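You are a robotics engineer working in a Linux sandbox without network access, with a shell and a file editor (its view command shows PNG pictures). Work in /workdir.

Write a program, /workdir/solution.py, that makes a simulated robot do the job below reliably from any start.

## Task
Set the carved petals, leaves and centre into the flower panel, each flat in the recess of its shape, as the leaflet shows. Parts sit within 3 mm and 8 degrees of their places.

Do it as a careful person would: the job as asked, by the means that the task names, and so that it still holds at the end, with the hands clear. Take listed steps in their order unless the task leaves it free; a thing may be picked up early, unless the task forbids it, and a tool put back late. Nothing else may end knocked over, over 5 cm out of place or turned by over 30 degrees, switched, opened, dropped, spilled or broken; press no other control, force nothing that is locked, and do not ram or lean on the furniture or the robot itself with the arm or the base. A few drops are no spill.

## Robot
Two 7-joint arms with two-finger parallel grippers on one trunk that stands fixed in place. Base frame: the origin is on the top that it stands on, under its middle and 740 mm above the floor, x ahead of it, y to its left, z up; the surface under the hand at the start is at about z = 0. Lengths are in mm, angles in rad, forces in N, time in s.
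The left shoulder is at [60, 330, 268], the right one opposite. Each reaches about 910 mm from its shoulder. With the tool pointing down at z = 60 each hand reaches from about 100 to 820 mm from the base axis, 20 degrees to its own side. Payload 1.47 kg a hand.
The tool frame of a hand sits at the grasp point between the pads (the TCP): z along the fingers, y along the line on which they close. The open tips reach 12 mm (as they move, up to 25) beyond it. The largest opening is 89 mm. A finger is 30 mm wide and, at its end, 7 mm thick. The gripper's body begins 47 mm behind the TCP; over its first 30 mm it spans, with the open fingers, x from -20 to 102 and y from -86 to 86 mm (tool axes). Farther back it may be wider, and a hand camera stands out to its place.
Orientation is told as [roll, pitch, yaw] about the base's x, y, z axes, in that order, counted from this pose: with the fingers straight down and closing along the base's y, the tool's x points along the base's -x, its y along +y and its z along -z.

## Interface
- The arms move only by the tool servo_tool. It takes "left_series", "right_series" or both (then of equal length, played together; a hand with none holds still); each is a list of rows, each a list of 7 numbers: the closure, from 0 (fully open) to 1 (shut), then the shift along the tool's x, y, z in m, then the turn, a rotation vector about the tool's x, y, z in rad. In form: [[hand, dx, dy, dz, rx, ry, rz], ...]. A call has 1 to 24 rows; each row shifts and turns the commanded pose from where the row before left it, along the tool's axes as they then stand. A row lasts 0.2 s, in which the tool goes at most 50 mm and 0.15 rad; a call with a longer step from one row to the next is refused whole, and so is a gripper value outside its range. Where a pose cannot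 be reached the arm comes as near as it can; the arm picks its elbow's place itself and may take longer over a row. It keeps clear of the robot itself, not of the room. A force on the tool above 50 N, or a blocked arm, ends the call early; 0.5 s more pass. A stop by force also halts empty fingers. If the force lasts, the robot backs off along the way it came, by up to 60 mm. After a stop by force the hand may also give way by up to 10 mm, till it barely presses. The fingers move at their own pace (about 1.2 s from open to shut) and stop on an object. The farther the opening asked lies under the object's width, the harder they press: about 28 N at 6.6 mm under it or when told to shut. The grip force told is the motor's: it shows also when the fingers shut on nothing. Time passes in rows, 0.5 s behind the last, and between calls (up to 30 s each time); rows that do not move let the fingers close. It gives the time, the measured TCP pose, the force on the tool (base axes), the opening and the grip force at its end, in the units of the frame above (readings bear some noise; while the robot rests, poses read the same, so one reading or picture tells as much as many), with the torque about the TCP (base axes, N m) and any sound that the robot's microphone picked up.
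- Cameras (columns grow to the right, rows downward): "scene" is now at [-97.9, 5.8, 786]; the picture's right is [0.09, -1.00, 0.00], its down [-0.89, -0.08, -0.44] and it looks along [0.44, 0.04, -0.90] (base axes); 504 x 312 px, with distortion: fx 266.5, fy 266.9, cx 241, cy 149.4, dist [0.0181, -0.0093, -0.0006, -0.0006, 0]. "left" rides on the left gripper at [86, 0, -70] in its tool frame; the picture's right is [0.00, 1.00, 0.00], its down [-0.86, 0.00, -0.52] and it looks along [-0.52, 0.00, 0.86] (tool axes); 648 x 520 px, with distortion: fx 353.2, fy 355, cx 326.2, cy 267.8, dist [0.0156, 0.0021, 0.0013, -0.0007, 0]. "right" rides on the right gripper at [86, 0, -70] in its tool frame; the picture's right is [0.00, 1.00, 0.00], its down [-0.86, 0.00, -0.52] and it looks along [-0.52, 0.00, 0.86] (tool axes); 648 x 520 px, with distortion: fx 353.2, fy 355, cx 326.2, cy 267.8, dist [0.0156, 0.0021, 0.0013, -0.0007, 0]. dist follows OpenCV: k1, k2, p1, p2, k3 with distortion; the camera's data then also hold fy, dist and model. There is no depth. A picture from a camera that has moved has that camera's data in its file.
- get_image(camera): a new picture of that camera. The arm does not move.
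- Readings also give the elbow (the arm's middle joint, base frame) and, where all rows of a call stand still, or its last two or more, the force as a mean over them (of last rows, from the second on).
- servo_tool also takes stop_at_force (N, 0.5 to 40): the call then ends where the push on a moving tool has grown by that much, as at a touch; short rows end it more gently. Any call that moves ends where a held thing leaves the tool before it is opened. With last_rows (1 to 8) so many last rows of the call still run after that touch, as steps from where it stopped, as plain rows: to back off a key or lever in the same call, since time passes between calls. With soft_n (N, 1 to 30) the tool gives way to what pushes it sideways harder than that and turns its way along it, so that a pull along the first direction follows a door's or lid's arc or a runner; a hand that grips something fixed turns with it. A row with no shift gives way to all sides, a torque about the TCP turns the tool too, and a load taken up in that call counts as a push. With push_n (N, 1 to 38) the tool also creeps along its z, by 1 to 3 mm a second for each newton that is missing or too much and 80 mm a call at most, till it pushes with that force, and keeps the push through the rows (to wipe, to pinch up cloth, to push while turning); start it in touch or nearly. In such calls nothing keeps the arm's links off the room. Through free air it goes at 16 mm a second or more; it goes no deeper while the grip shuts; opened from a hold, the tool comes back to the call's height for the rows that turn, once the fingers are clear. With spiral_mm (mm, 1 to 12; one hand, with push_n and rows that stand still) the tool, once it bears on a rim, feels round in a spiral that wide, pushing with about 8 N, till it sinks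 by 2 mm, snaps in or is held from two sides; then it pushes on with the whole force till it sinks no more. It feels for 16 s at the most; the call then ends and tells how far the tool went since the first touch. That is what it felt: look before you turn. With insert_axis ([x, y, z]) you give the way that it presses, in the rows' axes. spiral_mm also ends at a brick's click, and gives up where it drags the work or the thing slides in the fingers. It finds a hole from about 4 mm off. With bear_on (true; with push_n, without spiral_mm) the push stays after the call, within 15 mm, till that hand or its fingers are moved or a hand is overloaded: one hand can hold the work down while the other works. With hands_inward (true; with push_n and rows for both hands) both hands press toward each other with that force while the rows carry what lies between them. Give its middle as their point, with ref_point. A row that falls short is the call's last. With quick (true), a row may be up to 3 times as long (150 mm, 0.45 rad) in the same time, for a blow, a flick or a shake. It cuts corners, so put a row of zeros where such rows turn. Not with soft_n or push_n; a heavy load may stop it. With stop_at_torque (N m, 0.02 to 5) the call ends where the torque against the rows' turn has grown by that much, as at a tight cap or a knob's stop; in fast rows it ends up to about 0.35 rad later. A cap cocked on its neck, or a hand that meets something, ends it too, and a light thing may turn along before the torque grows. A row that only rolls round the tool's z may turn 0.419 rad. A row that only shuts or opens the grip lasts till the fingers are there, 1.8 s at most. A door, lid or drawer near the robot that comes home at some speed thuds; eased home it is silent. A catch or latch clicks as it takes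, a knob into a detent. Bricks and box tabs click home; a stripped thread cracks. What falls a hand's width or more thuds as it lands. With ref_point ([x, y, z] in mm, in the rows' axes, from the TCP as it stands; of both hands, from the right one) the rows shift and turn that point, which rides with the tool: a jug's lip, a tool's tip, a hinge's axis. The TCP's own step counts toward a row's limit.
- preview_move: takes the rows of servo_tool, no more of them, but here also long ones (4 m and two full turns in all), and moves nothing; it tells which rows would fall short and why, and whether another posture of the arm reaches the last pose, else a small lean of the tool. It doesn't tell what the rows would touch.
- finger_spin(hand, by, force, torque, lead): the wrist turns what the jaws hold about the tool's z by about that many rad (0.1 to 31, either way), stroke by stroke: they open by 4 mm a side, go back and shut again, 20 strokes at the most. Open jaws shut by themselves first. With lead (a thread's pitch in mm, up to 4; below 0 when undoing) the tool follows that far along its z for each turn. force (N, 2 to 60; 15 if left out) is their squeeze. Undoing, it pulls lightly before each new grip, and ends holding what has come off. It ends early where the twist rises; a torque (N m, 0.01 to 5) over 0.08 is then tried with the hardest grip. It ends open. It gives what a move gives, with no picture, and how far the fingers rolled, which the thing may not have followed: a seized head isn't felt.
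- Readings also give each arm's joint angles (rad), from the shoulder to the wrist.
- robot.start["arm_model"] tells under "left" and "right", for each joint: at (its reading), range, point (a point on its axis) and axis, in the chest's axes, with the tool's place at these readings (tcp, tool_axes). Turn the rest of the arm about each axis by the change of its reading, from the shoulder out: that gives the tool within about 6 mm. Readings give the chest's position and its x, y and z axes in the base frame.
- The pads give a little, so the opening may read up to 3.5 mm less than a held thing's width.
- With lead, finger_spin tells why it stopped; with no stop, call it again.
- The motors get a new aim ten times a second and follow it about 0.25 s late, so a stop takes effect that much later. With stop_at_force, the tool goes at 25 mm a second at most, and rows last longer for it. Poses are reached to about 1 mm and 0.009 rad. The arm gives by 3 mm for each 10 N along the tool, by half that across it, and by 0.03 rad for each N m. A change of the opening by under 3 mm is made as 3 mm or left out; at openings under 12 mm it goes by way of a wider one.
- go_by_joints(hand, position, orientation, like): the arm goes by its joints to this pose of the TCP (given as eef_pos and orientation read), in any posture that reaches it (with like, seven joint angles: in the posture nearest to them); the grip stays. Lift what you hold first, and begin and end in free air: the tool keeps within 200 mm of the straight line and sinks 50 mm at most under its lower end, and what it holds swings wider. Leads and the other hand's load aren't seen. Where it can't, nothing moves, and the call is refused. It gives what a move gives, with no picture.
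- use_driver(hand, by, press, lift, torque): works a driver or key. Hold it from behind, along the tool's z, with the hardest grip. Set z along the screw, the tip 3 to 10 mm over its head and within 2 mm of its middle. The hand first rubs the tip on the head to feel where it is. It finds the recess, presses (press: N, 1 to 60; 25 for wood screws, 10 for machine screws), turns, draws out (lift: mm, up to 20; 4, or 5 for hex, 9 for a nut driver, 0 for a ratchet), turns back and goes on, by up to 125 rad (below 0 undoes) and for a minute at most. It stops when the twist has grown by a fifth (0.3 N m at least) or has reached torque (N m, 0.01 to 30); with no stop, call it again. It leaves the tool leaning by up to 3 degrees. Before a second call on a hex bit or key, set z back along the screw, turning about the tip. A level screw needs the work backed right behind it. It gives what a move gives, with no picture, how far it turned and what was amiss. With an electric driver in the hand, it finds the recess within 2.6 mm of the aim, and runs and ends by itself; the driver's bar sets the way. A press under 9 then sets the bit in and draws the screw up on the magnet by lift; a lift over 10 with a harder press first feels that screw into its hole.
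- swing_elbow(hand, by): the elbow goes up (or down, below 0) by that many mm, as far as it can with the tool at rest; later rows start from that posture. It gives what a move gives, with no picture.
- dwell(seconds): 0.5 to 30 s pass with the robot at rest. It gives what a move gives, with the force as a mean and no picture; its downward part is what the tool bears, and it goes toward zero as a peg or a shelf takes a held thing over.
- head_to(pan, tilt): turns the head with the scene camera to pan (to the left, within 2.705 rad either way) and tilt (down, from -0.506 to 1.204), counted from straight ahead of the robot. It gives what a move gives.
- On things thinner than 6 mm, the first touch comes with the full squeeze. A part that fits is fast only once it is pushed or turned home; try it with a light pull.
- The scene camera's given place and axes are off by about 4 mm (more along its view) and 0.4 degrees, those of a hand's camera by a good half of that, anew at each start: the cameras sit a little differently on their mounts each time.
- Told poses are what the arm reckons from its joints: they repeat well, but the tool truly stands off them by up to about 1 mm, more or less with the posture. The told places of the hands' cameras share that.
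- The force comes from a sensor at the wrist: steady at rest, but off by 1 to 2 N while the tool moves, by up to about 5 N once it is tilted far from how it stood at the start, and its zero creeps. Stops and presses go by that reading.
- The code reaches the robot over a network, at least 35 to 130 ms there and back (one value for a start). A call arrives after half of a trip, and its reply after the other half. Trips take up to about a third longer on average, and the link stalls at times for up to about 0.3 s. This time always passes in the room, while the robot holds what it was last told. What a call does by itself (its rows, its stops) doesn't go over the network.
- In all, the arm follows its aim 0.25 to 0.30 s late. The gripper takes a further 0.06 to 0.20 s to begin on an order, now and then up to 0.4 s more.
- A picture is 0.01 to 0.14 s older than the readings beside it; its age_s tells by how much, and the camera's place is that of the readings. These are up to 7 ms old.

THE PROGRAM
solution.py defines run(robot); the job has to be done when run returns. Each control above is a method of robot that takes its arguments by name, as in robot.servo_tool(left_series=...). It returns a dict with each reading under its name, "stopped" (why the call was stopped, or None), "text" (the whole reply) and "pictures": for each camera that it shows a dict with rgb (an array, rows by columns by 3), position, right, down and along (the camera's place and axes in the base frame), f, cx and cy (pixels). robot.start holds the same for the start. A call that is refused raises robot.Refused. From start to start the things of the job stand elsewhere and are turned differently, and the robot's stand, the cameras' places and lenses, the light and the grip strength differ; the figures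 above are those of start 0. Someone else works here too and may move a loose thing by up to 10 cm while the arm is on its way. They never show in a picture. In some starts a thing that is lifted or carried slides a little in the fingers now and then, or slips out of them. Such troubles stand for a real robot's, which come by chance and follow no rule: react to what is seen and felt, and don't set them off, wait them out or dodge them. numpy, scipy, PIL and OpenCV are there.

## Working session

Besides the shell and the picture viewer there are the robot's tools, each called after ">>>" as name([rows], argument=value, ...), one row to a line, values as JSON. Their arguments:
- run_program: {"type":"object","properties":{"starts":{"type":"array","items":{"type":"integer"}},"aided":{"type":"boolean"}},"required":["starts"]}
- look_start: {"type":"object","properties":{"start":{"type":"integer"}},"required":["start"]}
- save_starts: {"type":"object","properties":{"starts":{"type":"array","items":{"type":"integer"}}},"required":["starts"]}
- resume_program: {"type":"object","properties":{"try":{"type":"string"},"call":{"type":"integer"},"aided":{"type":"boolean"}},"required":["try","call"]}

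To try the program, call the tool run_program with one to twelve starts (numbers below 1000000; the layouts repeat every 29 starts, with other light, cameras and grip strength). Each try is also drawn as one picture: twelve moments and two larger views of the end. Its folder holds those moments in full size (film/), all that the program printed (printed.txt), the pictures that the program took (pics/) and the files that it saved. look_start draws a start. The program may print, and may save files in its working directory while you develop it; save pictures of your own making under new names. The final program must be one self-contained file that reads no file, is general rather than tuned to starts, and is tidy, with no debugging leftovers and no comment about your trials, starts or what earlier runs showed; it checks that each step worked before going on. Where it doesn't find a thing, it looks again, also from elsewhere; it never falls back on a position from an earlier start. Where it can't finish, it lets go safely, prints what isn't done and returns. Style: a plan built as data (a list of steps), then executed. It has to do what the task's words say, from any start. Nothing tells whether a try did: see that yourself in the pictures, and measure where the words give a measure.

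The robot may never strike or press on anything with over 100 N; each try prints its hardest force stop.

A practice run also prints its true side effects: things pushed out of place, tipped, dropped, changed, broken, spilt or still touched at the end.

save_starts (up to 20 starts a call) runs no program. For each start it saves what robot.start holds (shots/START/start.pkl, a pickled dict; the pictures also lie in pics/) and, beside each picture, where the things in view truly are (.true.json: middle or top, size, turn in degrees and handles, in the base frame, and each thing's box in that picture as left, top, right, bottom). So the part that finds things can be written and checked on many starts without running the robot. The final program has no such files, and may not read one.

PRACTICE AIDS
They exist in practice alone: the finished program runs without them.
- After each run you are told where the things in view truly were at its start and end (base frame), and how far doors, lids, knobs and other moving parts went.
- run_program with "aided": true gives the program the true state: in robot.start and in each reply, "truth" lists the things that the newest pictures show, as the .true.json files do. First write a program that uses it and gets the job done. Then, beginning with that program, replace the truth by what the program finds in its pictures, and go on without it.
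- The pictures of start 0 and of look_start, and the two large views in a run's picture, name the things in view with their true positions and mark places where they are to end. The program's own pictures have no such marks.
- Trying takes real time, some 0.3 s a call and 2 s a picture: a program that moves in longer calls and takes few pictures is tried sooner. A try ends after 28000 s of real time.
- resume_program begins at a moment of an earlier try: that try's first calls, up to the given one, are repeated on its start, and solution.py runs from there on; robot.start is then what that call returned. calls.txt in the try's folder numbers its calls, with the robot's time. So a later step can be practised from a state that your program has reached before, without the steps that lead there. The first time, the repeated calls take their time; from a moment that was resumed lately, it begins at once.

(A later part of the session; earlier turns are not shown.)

View /workdir/dev/o.png

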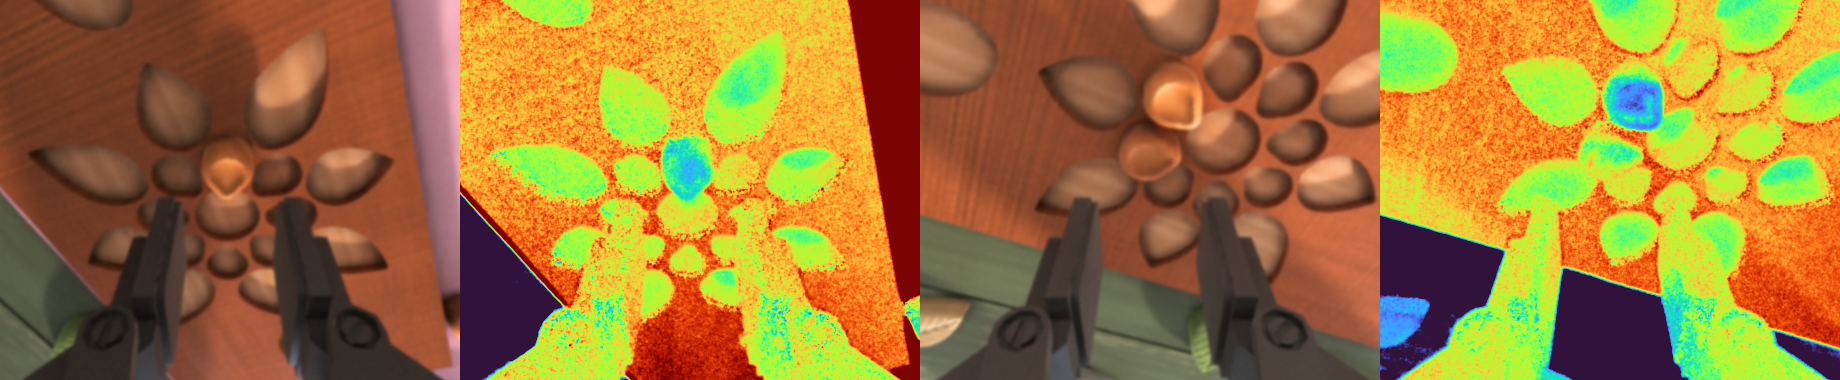

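```bash
cd /workdir && ls -la . src dev runs && cat src/a_base.py
```

```text
.:
total 96
drwxr-xr-x  8 agent agent  4096 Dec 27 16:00 .
drwxr-xr-x 22 root  root   4096 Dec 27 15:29 ..
drwxr-xr-x  2 agent agent  4096 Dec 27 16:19 dev
drwxr-xr-x  2 agent agent  4096 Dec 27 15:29 pics
drwxr-xr-x 38 agent agent  4096 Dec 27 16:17 runs
drwxr-xr-x 42 agent agent  4096 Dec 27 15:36 shots
-rw-r--r--  1 agent agent 63670 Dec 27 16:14 solution.py
drwxr-xr-x  2 agent agent  4096 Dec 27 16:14 src
drwxr-xr-x  3 agent agent  4096 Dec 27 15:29 start0

dev:
total 10664
drwxr-xr-x 2 agent agent    4096 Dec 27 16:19 .
drwxr-xr-x 8 agent agent    4096 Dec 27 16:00 ..
-rw-r--r-- 1 agent agent    3075 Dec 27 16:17 S.py
-rw-r--r-- 1 agent agent     547 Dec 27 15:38 a1.py
-rw-r--r-- 1 agent agent     536 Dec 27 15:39 a2.py
-rw-r--r-- 1 agent agent     906 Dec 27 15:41 a3.py
-rw-r--r-- 1 agent agent     399 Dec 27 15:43 a4.py
-rw-r--r-- 1 agent agent    5094 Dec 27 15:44 a5.py
-rw-r--r-- 1 agent agent     641 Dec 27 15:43 a6.py
-rw-r--r-- 1 agent agent     558 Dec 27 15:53 a7.py
-rw-r--r-- 1 agent agent     845 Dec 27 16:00 a8.py
-rw-r--r-- 1 agent agent     916 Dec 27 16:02 b1.py
-rw-r--r-- 1 agent agent     534 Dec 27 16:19 b10.py
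-rw-r--r-- 1 agent agent    3153 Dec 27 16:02 b2.py
-rw-r--r-- 1 agent agent     634 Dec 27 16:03 b3.py
-rw-r--r-- 1 agent agent    2069 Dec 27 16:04 b4.py
-rw-r--r-- 1 agent agent    1333 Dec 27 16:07 b5.py
-rw-r--r-- 1 agent agent     688 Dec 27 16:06 b6.py
-rw-r--r-- 1 agent agent    1021 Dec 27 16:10 b7.py
-rw-r--r-- 1 agent agent     412 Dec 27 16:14 b8.py
-rw-r--r-- 1 agent agent     341 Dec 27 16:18 b9.py
-rw-r--r-- 1 agent agent     354 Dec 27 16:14 build.py
-rw-r--r-- 1 agent agent    2271 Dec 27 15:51 c1.py
-rw-r--r-- 1 agent agent    1045 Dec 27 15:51 c2.py
-rw-r--r-- 1 agent agent    1919 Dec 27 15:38 cam.py
-rw-r--r-- 1 agent agent 1275990 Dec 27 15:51 colours.pkl
-rw-r--r-- 1 agent agent    1957 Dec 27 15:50 data.py
-rw-r--r-- 1 agent agent    2737 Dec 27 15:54 exp2.py
-rw-r--r-- 1 agent agent    1636 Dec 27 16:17 hooks.py
-rw-r--r-- 1 agent agent    1825 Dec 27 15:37 lib0.py
-rw-r--r-- 1 agent agent    2182 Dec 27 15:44 lib1.py
-rw-r--r-- 1 agent agent     608 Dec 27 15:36 mont.py
-rw-r--r-- 1 agent agent 1131470 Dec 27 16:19 o.png
-rw-r--r-- 1 agent agent     522 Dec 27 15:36 ov.py
-rw-r--r-- 1 agent agent   17058 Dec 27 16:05 panels.pkl
-rw-r--r-- 1 agent agent    2508 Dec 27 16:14 rec.py
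-rw-r--r-- 1 agent agent     265 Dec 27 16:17 replay.py
-rw-r--r-- 1 agent agent 3998846 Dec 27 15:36 scenes0.png
-rw-r--r-- 1 agent agent 3915068 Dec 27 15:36 scenes1.png
-rw-r--r-- 1 agent agent  330735 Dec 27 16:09 sight.pkl
-rw-r--r-- 1 agent agent    2636 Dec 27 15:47 survey_exp.py
-rw-r--r-- 1 agent agent     596 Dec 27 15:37 tr.py
-rw-r--r-- 1 agent agent     723 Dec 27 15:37 tr2.py
-rw-r--r-- 1 agent agent   77304 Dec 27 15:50 truth.pkl

runs:
total 152
drwxr-xr-x 38 agent agent 4096 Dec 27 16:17 .
drwxr-xr-x  8 agent agent 4096 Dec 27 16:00 ..
drwxr-xr-x  2 agent agent 4096 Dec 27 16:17 000_replay
drwxr-xr-x  3 agent agent 4096 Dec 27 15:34 002_start1
drwxr-xr-x  4 agent agent 4096 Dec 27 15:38 004_start0
drwxr-xr-x  4 agent agent 4096 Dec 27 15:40 005_start0
drwxr-xr-x  4 agent agent 4096 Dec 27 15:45 006_start0
drwxr-xr-x  4 agent agent 4096 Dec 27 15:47 007_start0
drwxr-xr-x  4 agent agent 4096 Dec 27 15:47 007_start1
drwxr-xr-x  4 agent agent 4096 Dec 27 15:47 007_start2
drwxr-xr-x  4 agent agent 4096 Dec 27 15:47 007_start3
drwxr-xr-x  4 agent agent 4096 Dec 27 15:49 008_start10
drwxr-xr-x  4 agent agent 4096 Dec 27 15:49 008_start11
drwxr-xr-x  4 agent agent 4096 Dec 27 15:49 008_start12
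drwxr-xr-x  4 agent agent 4096 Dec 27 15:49 008_start13
drwxr-xr-x  4 agent agent 4096 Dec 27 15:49 008_start14
drwxr-xr-x  4 agent agent 4096 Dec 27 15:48 008_start15
drwxr-xr-x  4 agent agent 4096 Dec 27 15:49 008_start4
drwxr-xr-x  4 agent agent 4096 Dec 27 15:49 008_start5
drwxr-xr-x  4 agent agent 4096 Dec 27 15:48 008_start6
drwxr-xr-x  4 agent agent 4096 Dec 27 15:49 008_start7
drwxr-xr-x  4 agent agent 4096 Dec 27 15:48 008_start8
drwxr-xr-x  4 agent agent 4096 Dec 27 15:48 008_start9
drwxr-xr-x  4 agent agent 4096 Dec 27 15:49 009_start16
drwxr-xr-x  4 agent agent 4096 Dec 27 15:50 009_start17
drwxr-xr-x  4 agent agent 4096 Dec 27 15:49 009_start18
drwxr-xr-x  4 agent agent 4096 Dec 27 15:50 009_start19
drwxr-xr-x  4 agent agent 4096 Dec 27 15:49 009_start20
drwxr-xr-x  4 agent agent 4096 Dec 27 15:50 009_start21
drwxr-xr-x  4 agent agent 4096 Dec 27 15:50 009_start22
drwxr-xr-x  4 agent agent 4096 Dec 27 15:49 009_start23
drwxr-xr-x  4 agent agent 4096 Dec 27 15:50 009_start24
drwxr-xr-x  4 agent agent 4096 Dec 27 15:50 009_start25
drwxr-xr-x  4 agent agent 4096 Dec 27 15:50 009_start26
drwxr-xr-x  4 agent agent 4096 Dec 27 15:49 009_start27
drwxr-xr-x  4 agent agent 4096 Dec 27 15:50 010_start28
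drwxr-xr-x  4 agent agent 4096 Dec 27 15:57 011_start0
drwxr-xr-x  4 agent agent 4096 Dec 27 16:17 012_start0

src:
total 76
drwxr-xr-x 2 agent agent  4096 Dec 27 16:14 .
drwxr-xr-x 8 agent agent  4096 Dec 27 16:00 ..
-rw-r--r-- 1 agent agent  6814 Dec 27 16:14 a_base.py
-rw-r--r-- 1 agent agent 12178 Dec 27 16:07 b_vision.py
-rw-r--r-- 1 agent agent  3978 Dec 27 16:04 c_panel.py
-rw-r--r-- 1 agent agent  4208 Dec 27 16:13 d_room.py
-rw-r--r-- 1 agent agent  9358 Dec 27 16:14 e_arm.py
-rw-r--r-- 1 agent agent 11424 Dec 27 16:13 f_plan.py
-rw-r--r-- 1 agent agent 12063 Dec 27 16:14 g_job.py
"""Sets the carved petals, leaves and centre into the flower panel, in the leaflet's order.

Lengths are in mm, angles in rad. A pose is a 4 x 4 matrix. A part's own frame lies in the middle
of its foot, with x along its length (outward, once it is set) and z up.
"""
from collections import namedtuple
from dataclasses import dataclass
from functools import cached_property
from itertools import chain

import cv2
import numpy as np
from scipy import ndimage
from scipy.spatial.transform import Rotation

UP = np.array([0.0, 0.0, 1.0])


class Trouble(Exception):
    """A step did not work out."""


# ---------------------------------------------------------------- poses

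def turn(axis, angle):
    """Poses turned about x (0), y (1) or z (2); the angle may be an array."""
    angle = np.asarray(angle, float)
    pose = np.tile(np.eye(4), angle.shape + (1, 1))
    i, j = (axis + 1) % 3, (axis + 2) % 3
    pose[..., i, i] = pose[..., j, j] = np.cos(angle)
    pose[..., j, i], pose[..., i, j] = np.sin(angle), -np.sin(angle)
    return pose


def shift(x=0.0, y=0.0, z=0.0):
    """Shifted poses; the lengths may be arrays."""
    offset = np.stack(np.broadcast_arrays(x, y, z), -1)
    pose = np.tile(np.eye(4), offset.shape[:-1] + (1, 1))
    pose[..., :3, 3] = offset
    return pose


def upright(x, y, z, yaw):
    return shift(x, y, z) @ turn(2, yaw)


def nudged(pose, step):
    """The pose shifted by step[:3] and turned about its own origin by step[3:], in outer axes."""
    new = pose.copy()
    new[:3, :3] = Rotation.from_rotvec(step[3:]).as_matrix() @ pose[:3, :3]
    new[:3, 3] += step[:3]
    return new


def difference(start, end):
    """The step that nudges start into end."""
    rotation = Rotation.from_matrix(end[:3, :3] @ start[:3, :3].T)
    return np.r_[end[:3, 3] - start[:3, 3], rotation.as_rotvec()]


def apply(pose, points):
    return points @ np.swapaxes(pose[..., :3, :3], -1, -2) + pose[..., None, :3, 3]


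def yaw_of(pose):
    return np.arctan2(pose[..., 1, 0], pose[..., 0, 0])


def tilt_of(pose):
    return np.arccos(np.clip(pose[..., 2, 2], -1, 1))


def wrap(angle):
    return (angle + np.pi) % (2 * np.pi) - np.pi


def unit(vectors):
    return vectors / np.maximum(np.linalg.norm(vectors, axis=-1, keepdims=True), 1e-9)


def gap(one, other):
    """The distance between two poses, seen from above."""
    return np.linalg.norm(one[..., :2, 3] - other[..., :2, 3], axis=-1)


def box(xs, ys, zs):
    return np.array([(x, y, z) for x in xs for y in ys for z in zs], float)


def at_height(outline, z):
    return np.c_[outline, np.full(len(outline), z)]


def outward(outline):
    """The outward normals of an outline that runs counterclockwise."""
    along = np.roll(outline, -1, 0) - np.roll(outline, 1, 0)
    return unit(np.c_[along[:, 1], -along[:, 0]])


# ---------------------------------------------------------------- the parts and the panel

def mirrored(half):
    return np.r_[half, (half * [1, -1])[-2:0:-1]]


def petal_outline(length, width, blunt=0.6, sharp=0.975):
    s = np.linspace(1, 0, 25)
    s = (1 - np.cos(np.pi * s)) / 4 + s * s / 2
    widest = blunt / (blunt + sharp)
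    half = (s / widest) ** blunt * ((1 - s) / (1 - widest)) ** sharp * width / 2
    return mirrored(np.c_[(s - 0.5) * length, half])


def drop_outline(length, width, tip_radius):
    radius = width / 2
    corner = np.arccos((tip_radius - radius) / (length - radius - tip_radius))
    a, b = np.linspace(0, corner, 11), np.linspace(corner, np.pi, 5)
    blunt = np.c_[length / 2 + radius * (np.cos(a) - 1), radius * np.sin(a)]
    tip = np.c_[tip_radius * (np.cos(b) + 1) - length / 2, tip_radius * np.sin(b)]
    return mirrored(np.r_[blunt, np.linspace(blunt[-1], tip[0], 5)[1:-1], tip])


def disc_outline(diameter):
    a = np.arange(32) * np.pi / 16
    return np.c_[np.cos(a), np.sin(a)] * diameter / 2


@dataclass(frozen=True, eq=False)
class Shape:
    """A kind of part: a straight prism with a rounded shoulder."""
    name: str
    outline: np.ndarray
    shoulder: float
    height: float
    crown: float
    colour: tuple

    @cached_property
    def points(self):
        """The corners of its hull."""
        size = np.ptp(self.outline, axis=0)
        rings = [(0.3, 0.0), (0.0, 0.6), (0.0, self.shoulder),
                 (0.3 * self.crown, 0.3 * self.shoulder + 0.7 * self.height), (self.crown, self.height)]
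        return np.concatenate([at_height(self.outline * (1 - 2 * inset / size), z) for inset, z in rings])

    @property
    def middle(self):
        return np.array([[0.0, 0.0, self.height / 2]])


# Colours are log(red / green), log(blue / green).
ROUND = Shape("round petal", drop_outline(26.5, 23.1, 5.4), 16.5, 20.6, 3.5, (0.60, -0.61))
LONG = Shape("long petal", petal_outline(56.7, 32.2), 12.9, 16.2, 6.0, (0.24, -0.36))
SHORT = Shape("short petal", petal_outline(42.6, 32.2), 12.9, 16.2, 5.6, (0.35, -0.92))
LEAF = Shape("leaf", petal_outline(68.8, 36.2), 12.7, 16.2, 5.8, (-0.10, -0.63))
CENTRE = Shape("centre", disc_outline(33.3), 27.5, 31.2, 5.5, (0.35, -0.21))
SHAPES = (ROUND, LONG, SHORT, LEAF, CENTRE)
MAT, TABLE, PALE, PANEL_WOOD = (0.34, 0.11), (-0.02, -0.28), (0.06, -0.07), (0.67, -0.52)

PANEL_HALF = np.array([96.0, 186.0])
PANEL_TOP, RECESS_FLOOR, RECESS_PLAY = 18.0, 12.2, 0.3
CLAMPS = [box((x - 15, x + 15), (y - 18, y + 18), (0, 28)) for x in (-53, 53) for y in (-193, 193)]

Recess = namedtuple("Recess", "shape pose")


def ring_of(shape, count, first, pose):
    return [Recess(shape, turn(2, first + 2 * np.pi * k / count) @ pose) for k in range(count)]


# The places of the parts in the panel's frame, whose y runs along the panel's length.
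RECESSES = (ring_of(ROUND, 8, np.pi / 8, shift(33.4, 0, RECESS_FLOOR))
            + ring_of(LONG, 4, np.pi / 4, shift(71.5, 0, RECESS_FLOOR))
            + ring_of(SHORT, 4, 0, shift(64.4, 0, RECESS_FLOOR))
            + ring_of(LEAF, 2, 0, upright(-11.9, 134.3, RECESS_FLOOR, 1.988))
            + ring_of(CENTRE, 1, 0, shift(0, 0, RECESS_FLOOR)))


# ---------------------------------------------------------------- the gripper

FULL_OPENING = 88.8
FINGER_HALF_WIDTH = 15.0


def fingertip(opening):
    """How far the fingertips reach beyond the TCP."""
    return np.interp(opening, [0, 18, 26.7, 36, 44.8, 62, 88.8], [24.6, 25.6, 25.4, 24.6, 23.7, 20.5, 12.3])


def finger_hulls(opening):
    """Convex pieces that hold both fingers and their links, in the tool's frame."""
    tip, pad, wide = fingertip(opening), opening / 2, (-FINGER_HALF_WIDTH, FINGER_HALF_WIDTH)
    one = [box(wide, (pad, pad + 7), (tip, tip - 18)),
           box(wide, (pad, pad + 13), (tip - 18, tip - 42)),
           np.r_[box((-13, 13), (pad + 3, pad + 23), (tip - 40,)), box((-16, 16), (10, 56), (-52,))]]
    return one + [piece * [1, -1, 1] for piece in one]
```

```bash
cd /workdir && cat src/b_vision.py src/c_panel.py
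```

```text
# ---------------------------------------------------------------- pictures

def rigid(axes, origin):
    """The pose whose x, y and z axes come nearest to the given ones."""
    left, _, right = np.linalg.svd(np.array(axes, float).T)
    pose = shift(*origin)
    pose[:3, :3] = left @ right
    return pose


def camera_pose(picture):
    return rigid([picture["right"], picture["down"], picture["along"]], picture["position"])


class Camera:
    """A hand camera: where it sits on the tool, and its colour cast."""

    def __init__(self, mount):
        self.told_mount = self.mount = mount
        self.cast = np.zeros(2)


class View:
    """One picture of a hand camera."""

    def __init__(self, picture, camera, opening):
        self.camera, self.opening = camera, opening
        self.tool = camera_pose(picture) @ np.linalg.inv(camera.told_mount)
        self.lens = np.array([[picture["f"], 0, picture["cx"]],
                              [0, picture.get("fy", picture["f"]), picture["cy"]], [0, 0, 1]])
        self.distortion = np.array(picture.get("dist", np.zeros(5)), float)
        # The camera sharpens brightness and blurs colour; give both the same softness.
        ycc = cv2.cvtColor(np.asarray(picture["rgb"], np.float32), cv2.COLOR_RGB2YCrCb)
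        ycc[..., 0] = cv2.GaussianBlur(ycc[..., 0], (0, 0), 1.2)
        ycc[..., 1:] = cv2.GaussianBlur(ycc[..., 1:], (0, 0), 0.6)
        self.rgb = np.maximum(cv2.cvtColor(ycc, cv2.COLOR_YCrCb2RGB), 0) + 3
        self.size = self.rgb.shape[:2]

    @property
    def pose(self):
        return self.tool @ self.camera.mount

    @property
    def eye(self):
        return self.pose[:3, 3]

    def project(self, points):
        pose = self.pose
        local = (points - pose[:3, 3]) @ pose[:3, :3]
        depth = np.maximum(local[..., 2], 1e-3)
        x, y = np.clip(local[..., 0] / depth, -4, 4), np.clip(local[..., 1] / depth, -4, 4)
        k1, k2, p1, p2, k3 = self.distortion
        r2 = np.minimum(x * x + y * y, 4)
        radial = 1 + r2 * (k1 + r2 * (k2 + r2 * k3))
        bent = np.stack([x * radial + 2 * p1 * x * y + p2 * (r2 + 2 * x * x),
                         y * radial + 2 * p2 * x * y + p1 * (r2 + 2 * y * y)], -1)
        return bent * np.diag(self.lens)[:2] + self.lens[:2, 2]

    def locate(self, pixel, z):
        """The point at height z that a pixel shows."""
        x, y = cv2.undistortPoints(np.reshape(pixel, (1, 1, 2)).astype(float), self.lens, self.distortion)[0, 0]
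        ray = self.pose[:3, :3] @ [x, y, 1]
        return self.eye + ray * (z - self.eye[2]) / min(ray[2], -1e-3)

    def covered(self, hulls, margin=0):
        """The pixels that convex bodies cover, widened by a margin."""
        mask = np.zeros(self.size, np.uint8)
        for points in hulls:
            corners = cv2.convexHull(np.round(self.project(points) * 16).astype(np.int32))
            cv2.fillConvexPoly(mask, corners, 1, shift=4)
        return grown(mask, margin)

    def fingers(self, margin):
        return self.covered([apply(self.tool, piece) for piece in finger_hulls(self.opening)], margin)

    def pick(self, image, pixels, outside):
        """The image's values at the nearest pixels."""
        column, row = np.moveaxis(np.round(pixels).astype(int), -1, 0)
        inside = (column >= 0) & (column < self.size[1]) & (row >= 0) & (row < self.size[0])
        return np.where(inside, image[row * inside, column * inside], outside)

    def colour(self, rgb):
        logs = np.log(rgb)
        return logs[..., ::2] - logs[..., 1:2] - self.camera.cast.astype(np.float32)

    def unlike(self, *colours):
        """For each of the colours, how far every pixel is from it."""
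        own = self.colour(self.rgb)
        return np.array([np.hypot(own[..., 0] - u, own[..., 1] - v) for u, v in colours])


def grown(mask, pixels):
    """A mask widened (or, below 0, narrowed) by so many pixels."""
    disc = cv2.getStructuringElement(cv2.MORPH_ELLIPSE, (2 * abs(pixels) + 1,) * 2)
    return (cv2.dilate if pixels > 0 else cv2.erode)(mask.astype(np.uint8), disc) > 0


def blobs(mask, least):
    """The connected regions of a mask that have at least so many pixels."""
    count, labels, stats, _ = cv2.connectedComponentsWithStats(mask.astype(np.uint8), connectivity=4)
    return [labels == i for i in range(1, count) if stats[i, cv2.CC_STAT_AREA] >= least]


def measure_cast(views):
    """Sets a camera's colour cast from how it shows the mat and the table."""
    camera = views[0].camera
    for _ in range(3):
        colours = np.concatenate([view.colour(view.rgb[::4, ::4][view.rgb[::4, ::4].max(-1) < 245])
                                  for view in views])
        errors = [colours - known for known in (MAT, TABLE)]
        errors = [error[np.linalg.norm(error, axis=1) < 0.17] for error in errors]
        errors = [np.median(error, axis=0) for error in errors if len(error) > 500]
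        if errors:
            camera.cast = camera.cast + np.mean(errors, axis=0)


def edge_offsets(view, pixels, normals, reach):
    """Finds the border between two colours along each normal, within so many pixels.

    Gives the offsets, how clear each border is, and the colours on its inner side. Each pixel is
    split into shares of both colours, so that shading does not shift the border.
    """
    steps = np.arange(-reach - 2.5, reach + 2.6, 0.5)
    at = (pixels[:, None] + normals[:, None] * steps[:, None]).astype(np.float32)
    profile = cv2.remap(view.rgb, at[..., 0], at[..., 1], cv2.INTER_LINEAR, borderMode=cv2.BORDER_REPLICATE)
    profile = profile.astype(float)
    sides = np.stack([profile[:, :3].mean(1), profile[:, -3:].mean(1)], 1)
    tie = 0.01 * np.linalg.norm(sides, axis=2).prod(1)[:, None, None]
    gram = sides @ sides.transpose(0, 2, 1) + tie + np.eye(2)
    shares = np.linalg.solve(gram, sides @ profile.transpose(0, 2, 1) + tie)
    outer = np.clip(shares[:, 1] / np.maximum(shares.sum(1), 0.2), -0.2, 1.2)
    slope = outer[:, 4:] - outer[:, :-4]
    peak, best = slope.max(1), slope.argmax(1)
    weight = np.maximum(slope - 0.5 * peak[:, None], 0) * (abs(np.arange(slope.shape[1]) - best[:, None]) < 6)
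    offsets = weight @ steps[2:-2] / np.maximum(weight.sum(1), 1e-9)
    contrast = np.log(sides[:, 0] / sides[:, 1])
    contrast = np.linalg.norm(contrast - 0.8 * contrast.mean(1, keepdims=True), axis=1)
    clear = np.clip(contrast / 0.15, 0, 1) * (peak > 0.3) * (abs(offsets) < reach + 0.5)
    return offsets, clear, view.colour(sides[:, 0])


def settle(misses, weights, start, leeway, tolerance):
    """Robust least squares: misses far over the tolerance count little; the unknowns stay about 0 by their leeway."""
    x = start
    for _ in range(3):
        miss = misses(x)
        slopes = np.stack([misses(x + 1e-5 * axis) - miss for axis in np.eye(len(x))]) / 1e-5
        pull = slopes * weights / (1 + (miss / tolerance) ** 2)
        x = x - np.linalg.solve(pull @ slopes.T + np.diag(leeway ** -2.0), pull @ miss + x / leeway ** 2)
    return x


# ---------------------------------------------------------------- finding the parts

Fit = namedtuple("Fit", "pose agreement seen")
LYING = np.array([15, 15, 0.7, 0.003, 0.003, 0.6])


def silhouette(view, shape, pose, count=100):
    """Evenly spread points of a part (in its own frame) on its outline in a view, and the normals there."""
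    points = shape.points
    pixels = view.project(apply(pose, points))
    order = cv2.convexHull(pixels.astype(np.float32), returnPoints=False).ravel()
    order = np.r_[order, order[0]]
    run = np.r_[0, np.cumsum(np.linalg.norm(np.diff(pixels[order], axis=0), axis=1))]
    spread = np.arange(count) * run[-1] / count
    rim = np.stack([np.interp(spread, run, column) for column in points[order].T], 1)
    return rim, outward(view.project(apply(pose, rim)))


def fit_part(views, shape, guess, leeway, reaches=(5, 3, 2, 2), hidden=None):
    """Fits a part's outline to its edges in the views.

    The leeway tells how far the pose may lie from the guess (x, y, z and the turns about them).
    The result's agreement is the share of the outline in sight that lies on an edge of the part.
    """
    hidden = hidden or [view.fingers(4) for view in views]
    step, agreement, seen = np.zeros(6), 0.0, 0.0
    for reach in reaches:
        edges, in_sight = [], 0
        for view, mask in zip(views, hidden):
            rim, normals = silhouette(view, shape, nudged(guess, step))
            pixels = view.project(apply(nudged(guess, step), rim))
            offsets, clear, colours = edge_offsets(view, pixels, normals, reach)
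            free = ~view.pick(mask, pixels, True) & ~view.pick(mask, pixels + 3 * normals, True)
            weights = free * clear * (np.linalg.norm(colours - shape.colour, axis=1) < 0.4)
            edges.append((view, rim, normals, pixels + normals * offsets[:, None], weights))
            in_sight += free.sum()

        def misses(x):
            pose = nudged(guess, x)
            return np.concatenate([((view.project(apply(pose, rim)) - found) * normals).sum(1)
                                   for view, rim, normals, found, _ in edges])

        weights = np.concatenate([edge[-1] for edge in edges])
        step = settle(misses, weights, step, leeway, 0.3 * reach)
        agreement = ((abs(misses(step)) < 0.9) & (weights > 0.2)).sum() / max(in_sight, 1)
        seen = in_sight / len(weights)
    return Fit(nudged(guess, step), agreement, seen)


def overlap(view, shape, pose, blob, hidden):
    """Intersection over union of a part's outline with a blob."""
    body = view.covered([apply(pose, shape.points)]) & ~hidden
    return (body & blob).sum() / max((body | blob).sum(), 1)


def part_masks(view):
    """For each kind of part, the pixels that may show it."""
    unlike = view.unlike(*[shape.colour for shape in SHAPES], MAT, TABLE, PALE)
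    parts, backdrop = unlike[:len(SHAPES)], unlike[len(SHAPES):].min(0)
    nearest = parts.min(0)
    return {shape: grown(grown((own < backdrop) & (own < nearest + 0.1) & (own < 0.45), -2), 2)
            for shape, own in zip(SHAPES, parts)}


def standard_form(pixels):
    """The convex hull of pixels, centred and scaled to an area of 1000, with its former middle and area."""
    hull = cv2.convexHull(pixels.astype(np.float32))
    moments = cv2.moments(hull)
    area = max(moments["m00"], 1e-6)
    middle = np.array([moments["m10"], moments["m01"]]) / area
    return ((hull - middle) * np.sqrt(1000 / area)).astype(np.float32), middle, area


def match_blob(view, shape, blob, z):
    """Upright poses in which a part would look like a blob, the likeliest first."""
    form, middle, area = standard_form(cv2.findNonZero(grown(blob, 1).astype(np.uint8)))
    x, y, _ = view.locate(middle, z + shape.height / 2)
    scores, poses = [], []
    for yaw in np.arange(1 if shape is CENTRE else 24) * np.pi / 12:
        own_form, own_middle, own_area = standard_form(view.project(apply(upright(x, y, z, yaw), shape.points)))
        scores.append(cv2.intersectConvexConvex(form, own_form)[0] * (0.55 < area / own_area < 1.7))
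        poses.append(upright(*view.locate(2 * middle - own_middle, z + shape.height / 2)[:2], z, yaw))
    scores = np.array(scores)
    peaks = np.flatnonzero((scores >= np.roll(scores, 1)) & (scores >= np.roll(scores, -1)) & (scores > 780))
    return [poses[i] for i in peaks[np.argsort(-scores[peaks])][:3]]


Sighting = namedtuple("Sighting", "shape pose score view")


def sight_parts(view, hidden, z=0.0, shapes=SHAPES):
    """The parts that a view shows standing on a surface at height z."""
    sightings, masks = [], part_masks(view)
    for shape in shapes:
        for blob in blobs(masks[shape] & ~hidden, 120):
            fits = [fit_part([view], shape, pose, LYING, hidden=[hidden]) for pose in match_blob(view, shape, blob, z)]
            scores = [fit.agreement * overlap(view, shape, fit.pose, grown(blob, 1), hidden) * (fit.seen > 0.6)
                      for fit in fits]
            if max(scores, default=0) > 0.5:
                sightings.append(Sighting(shape, fits[np.argmax(scores)].pose, max(scores), view))
    return sightings


# ---------------------------------------------------------------- finding the panel

def panel_hulls(panel):
    slab = box((-PANEL_HALF[0], PANEL_HALF[0]), (-PANEL_HALF[1], PANEL_HALF[1]), (0, PANEL_TOP))
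    return [apply(panel, piece) for piece in [slab] + CLAMPS]


def locate_panel(views):
    """The panel's rough pose, from the patch of its colour and size in a top view; None if there is none."""
    cell = 3.0
    grid = np.stack(np.meshgrid(np.arange(0, 800, cell), np.arange(-800, 800, cell), [PANEL_TOP], indexing="ij"), -1)
    grid = grid[:, :, 0]
    votes = np.zeros(grid.shape[:2])
    for view in views:
        unlike = view.unlike(PANEL_WOOD, MAT, TABLE, PALE)
        wooden = np.where(unlike[0] < np.minimum(unlike[1:].min(0), 0.3), 1.0, -1.0)
        votes += view.pick(wooden * ~view.fingers(12), view.project(grid), 0)
    solid = grown(grown(ndimage.binary_fill_holes(votes > 0), -8), 8)
    best, least = None, 30.0
    for blob in blobs(solid, 3000):
        corners = cv2.boxPoints(cv2.minAreaRect(grid[blob][:, :2].astype(np.float32)))
        short, long = sorted([corners[1] - corners[0], corners[2] - corners[1]], key=np.linalg.norm)
        misfit = abs(np.linalg.norm([short, long], axis=1) - 2 * PANEL_HALF).max()
        if misfit < least:
            best, least = upright(*corners.mean(0), 0, np.arctan(-long[0] / long[1])), misfit
    return best


def recess_edges(view, panel, recesses, hidden, reach):
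    """Where a view shows the borders of the recesses' pale floors.

    Gives points in the panel's frame, the normals there, the pixels found and their weights.
    """
    rims = np.concatenate([apply(recess.pose, at_height(recess.shape.outline, 0)) for recess in recesses])
    normals = np.concatenate([at_height(outward(recess.shape.outline), 0) @ recess.pose[:3, :3].T
                              for recess in recesses])
    rims += RECESS_PLAY * normals
    wall_in_sight = ((apply(panel, rims) - view.eye) * (normals @ panel[:3, :3].T)).sum(1) > 0
    rims[:, 2] = np.where(wall_in_sight, RECESS_FLOOR, PANEL_TOP)
    pixels = view.project(apply(panel, rims))
    along = unit(view.project(apply(panel, rims + 0.1 * np.cross(UP, normals))) - pixels)
    normals = np.c_[-along[:, 1], along[:, 0]]
    offsets, clear, colours = edge_offsets(view, pixels, normals, reach)
    paler = colours[:, 0] < PANEL_WOOD[0] - 0.1
    return rims, normals, pixels + normals * offsets[:, None], clear * paler * ~view.pick(hidden, pixels, True)


def fit_panel(views, guess):
    """Fits the panel's pose and the cameras' mounts to the empty recesses.

    Gives the pose and the share of the borders in sight that agree with it.
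    """
    cameras = list(dict.fromkeys(view.camera for view in views))
    hidden = [view.fingers(12) for view in views]
    leeway = np.r_[10, 10, 0.05, np.tile([4, 4, 4, 0.008, 0.008, 0.008], len(cameras)), np.full(3 * len(views), 0.1)]

    def placed(x):
        for camera, step in zip(cameras, x[3:3 + 6 * len(cameras)].reshape(-1, 6)):
            camera.mount = nudged(camera.told_mount, step)
        return nudged(guess, [x[0], x[1], 0, 0, 0, x[2]])

    def misses(x):
        panel, sways = placed(x), x[-3 * len(views):].reshape(-1, 3)
        return np.concatenate([((view.project(apply(panel, rims) + sway) - found) * normals).sum(1)
                               for view, sway, (rims, normals, found, _) in zip(views, sways, edges)])

    x = np.zeros(len(leeway))
    for reach in (8, 6, 4, 3, 2, 2):
        panel, sways = placed(x), x[-3 * len(views):].reshape(-1, 3)
        edges = [recess_edges(view, shift(*sway) @ panel, RECESSES, mask, reach)
                 for view, sway, mask in zip(views, sways, hidden)]
        weights = np.concatenate([edge[-1] for edge in edges])
        x = settle(misses, 0.1 * weights, x, leeway, 0.3 * reach)
    agreement = np.mean(abs(misses(x))[weights > 0.2] < 0.7) if (weights > 0.2).sum() > 300 else 0.0
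    return placed(x), agreement
```

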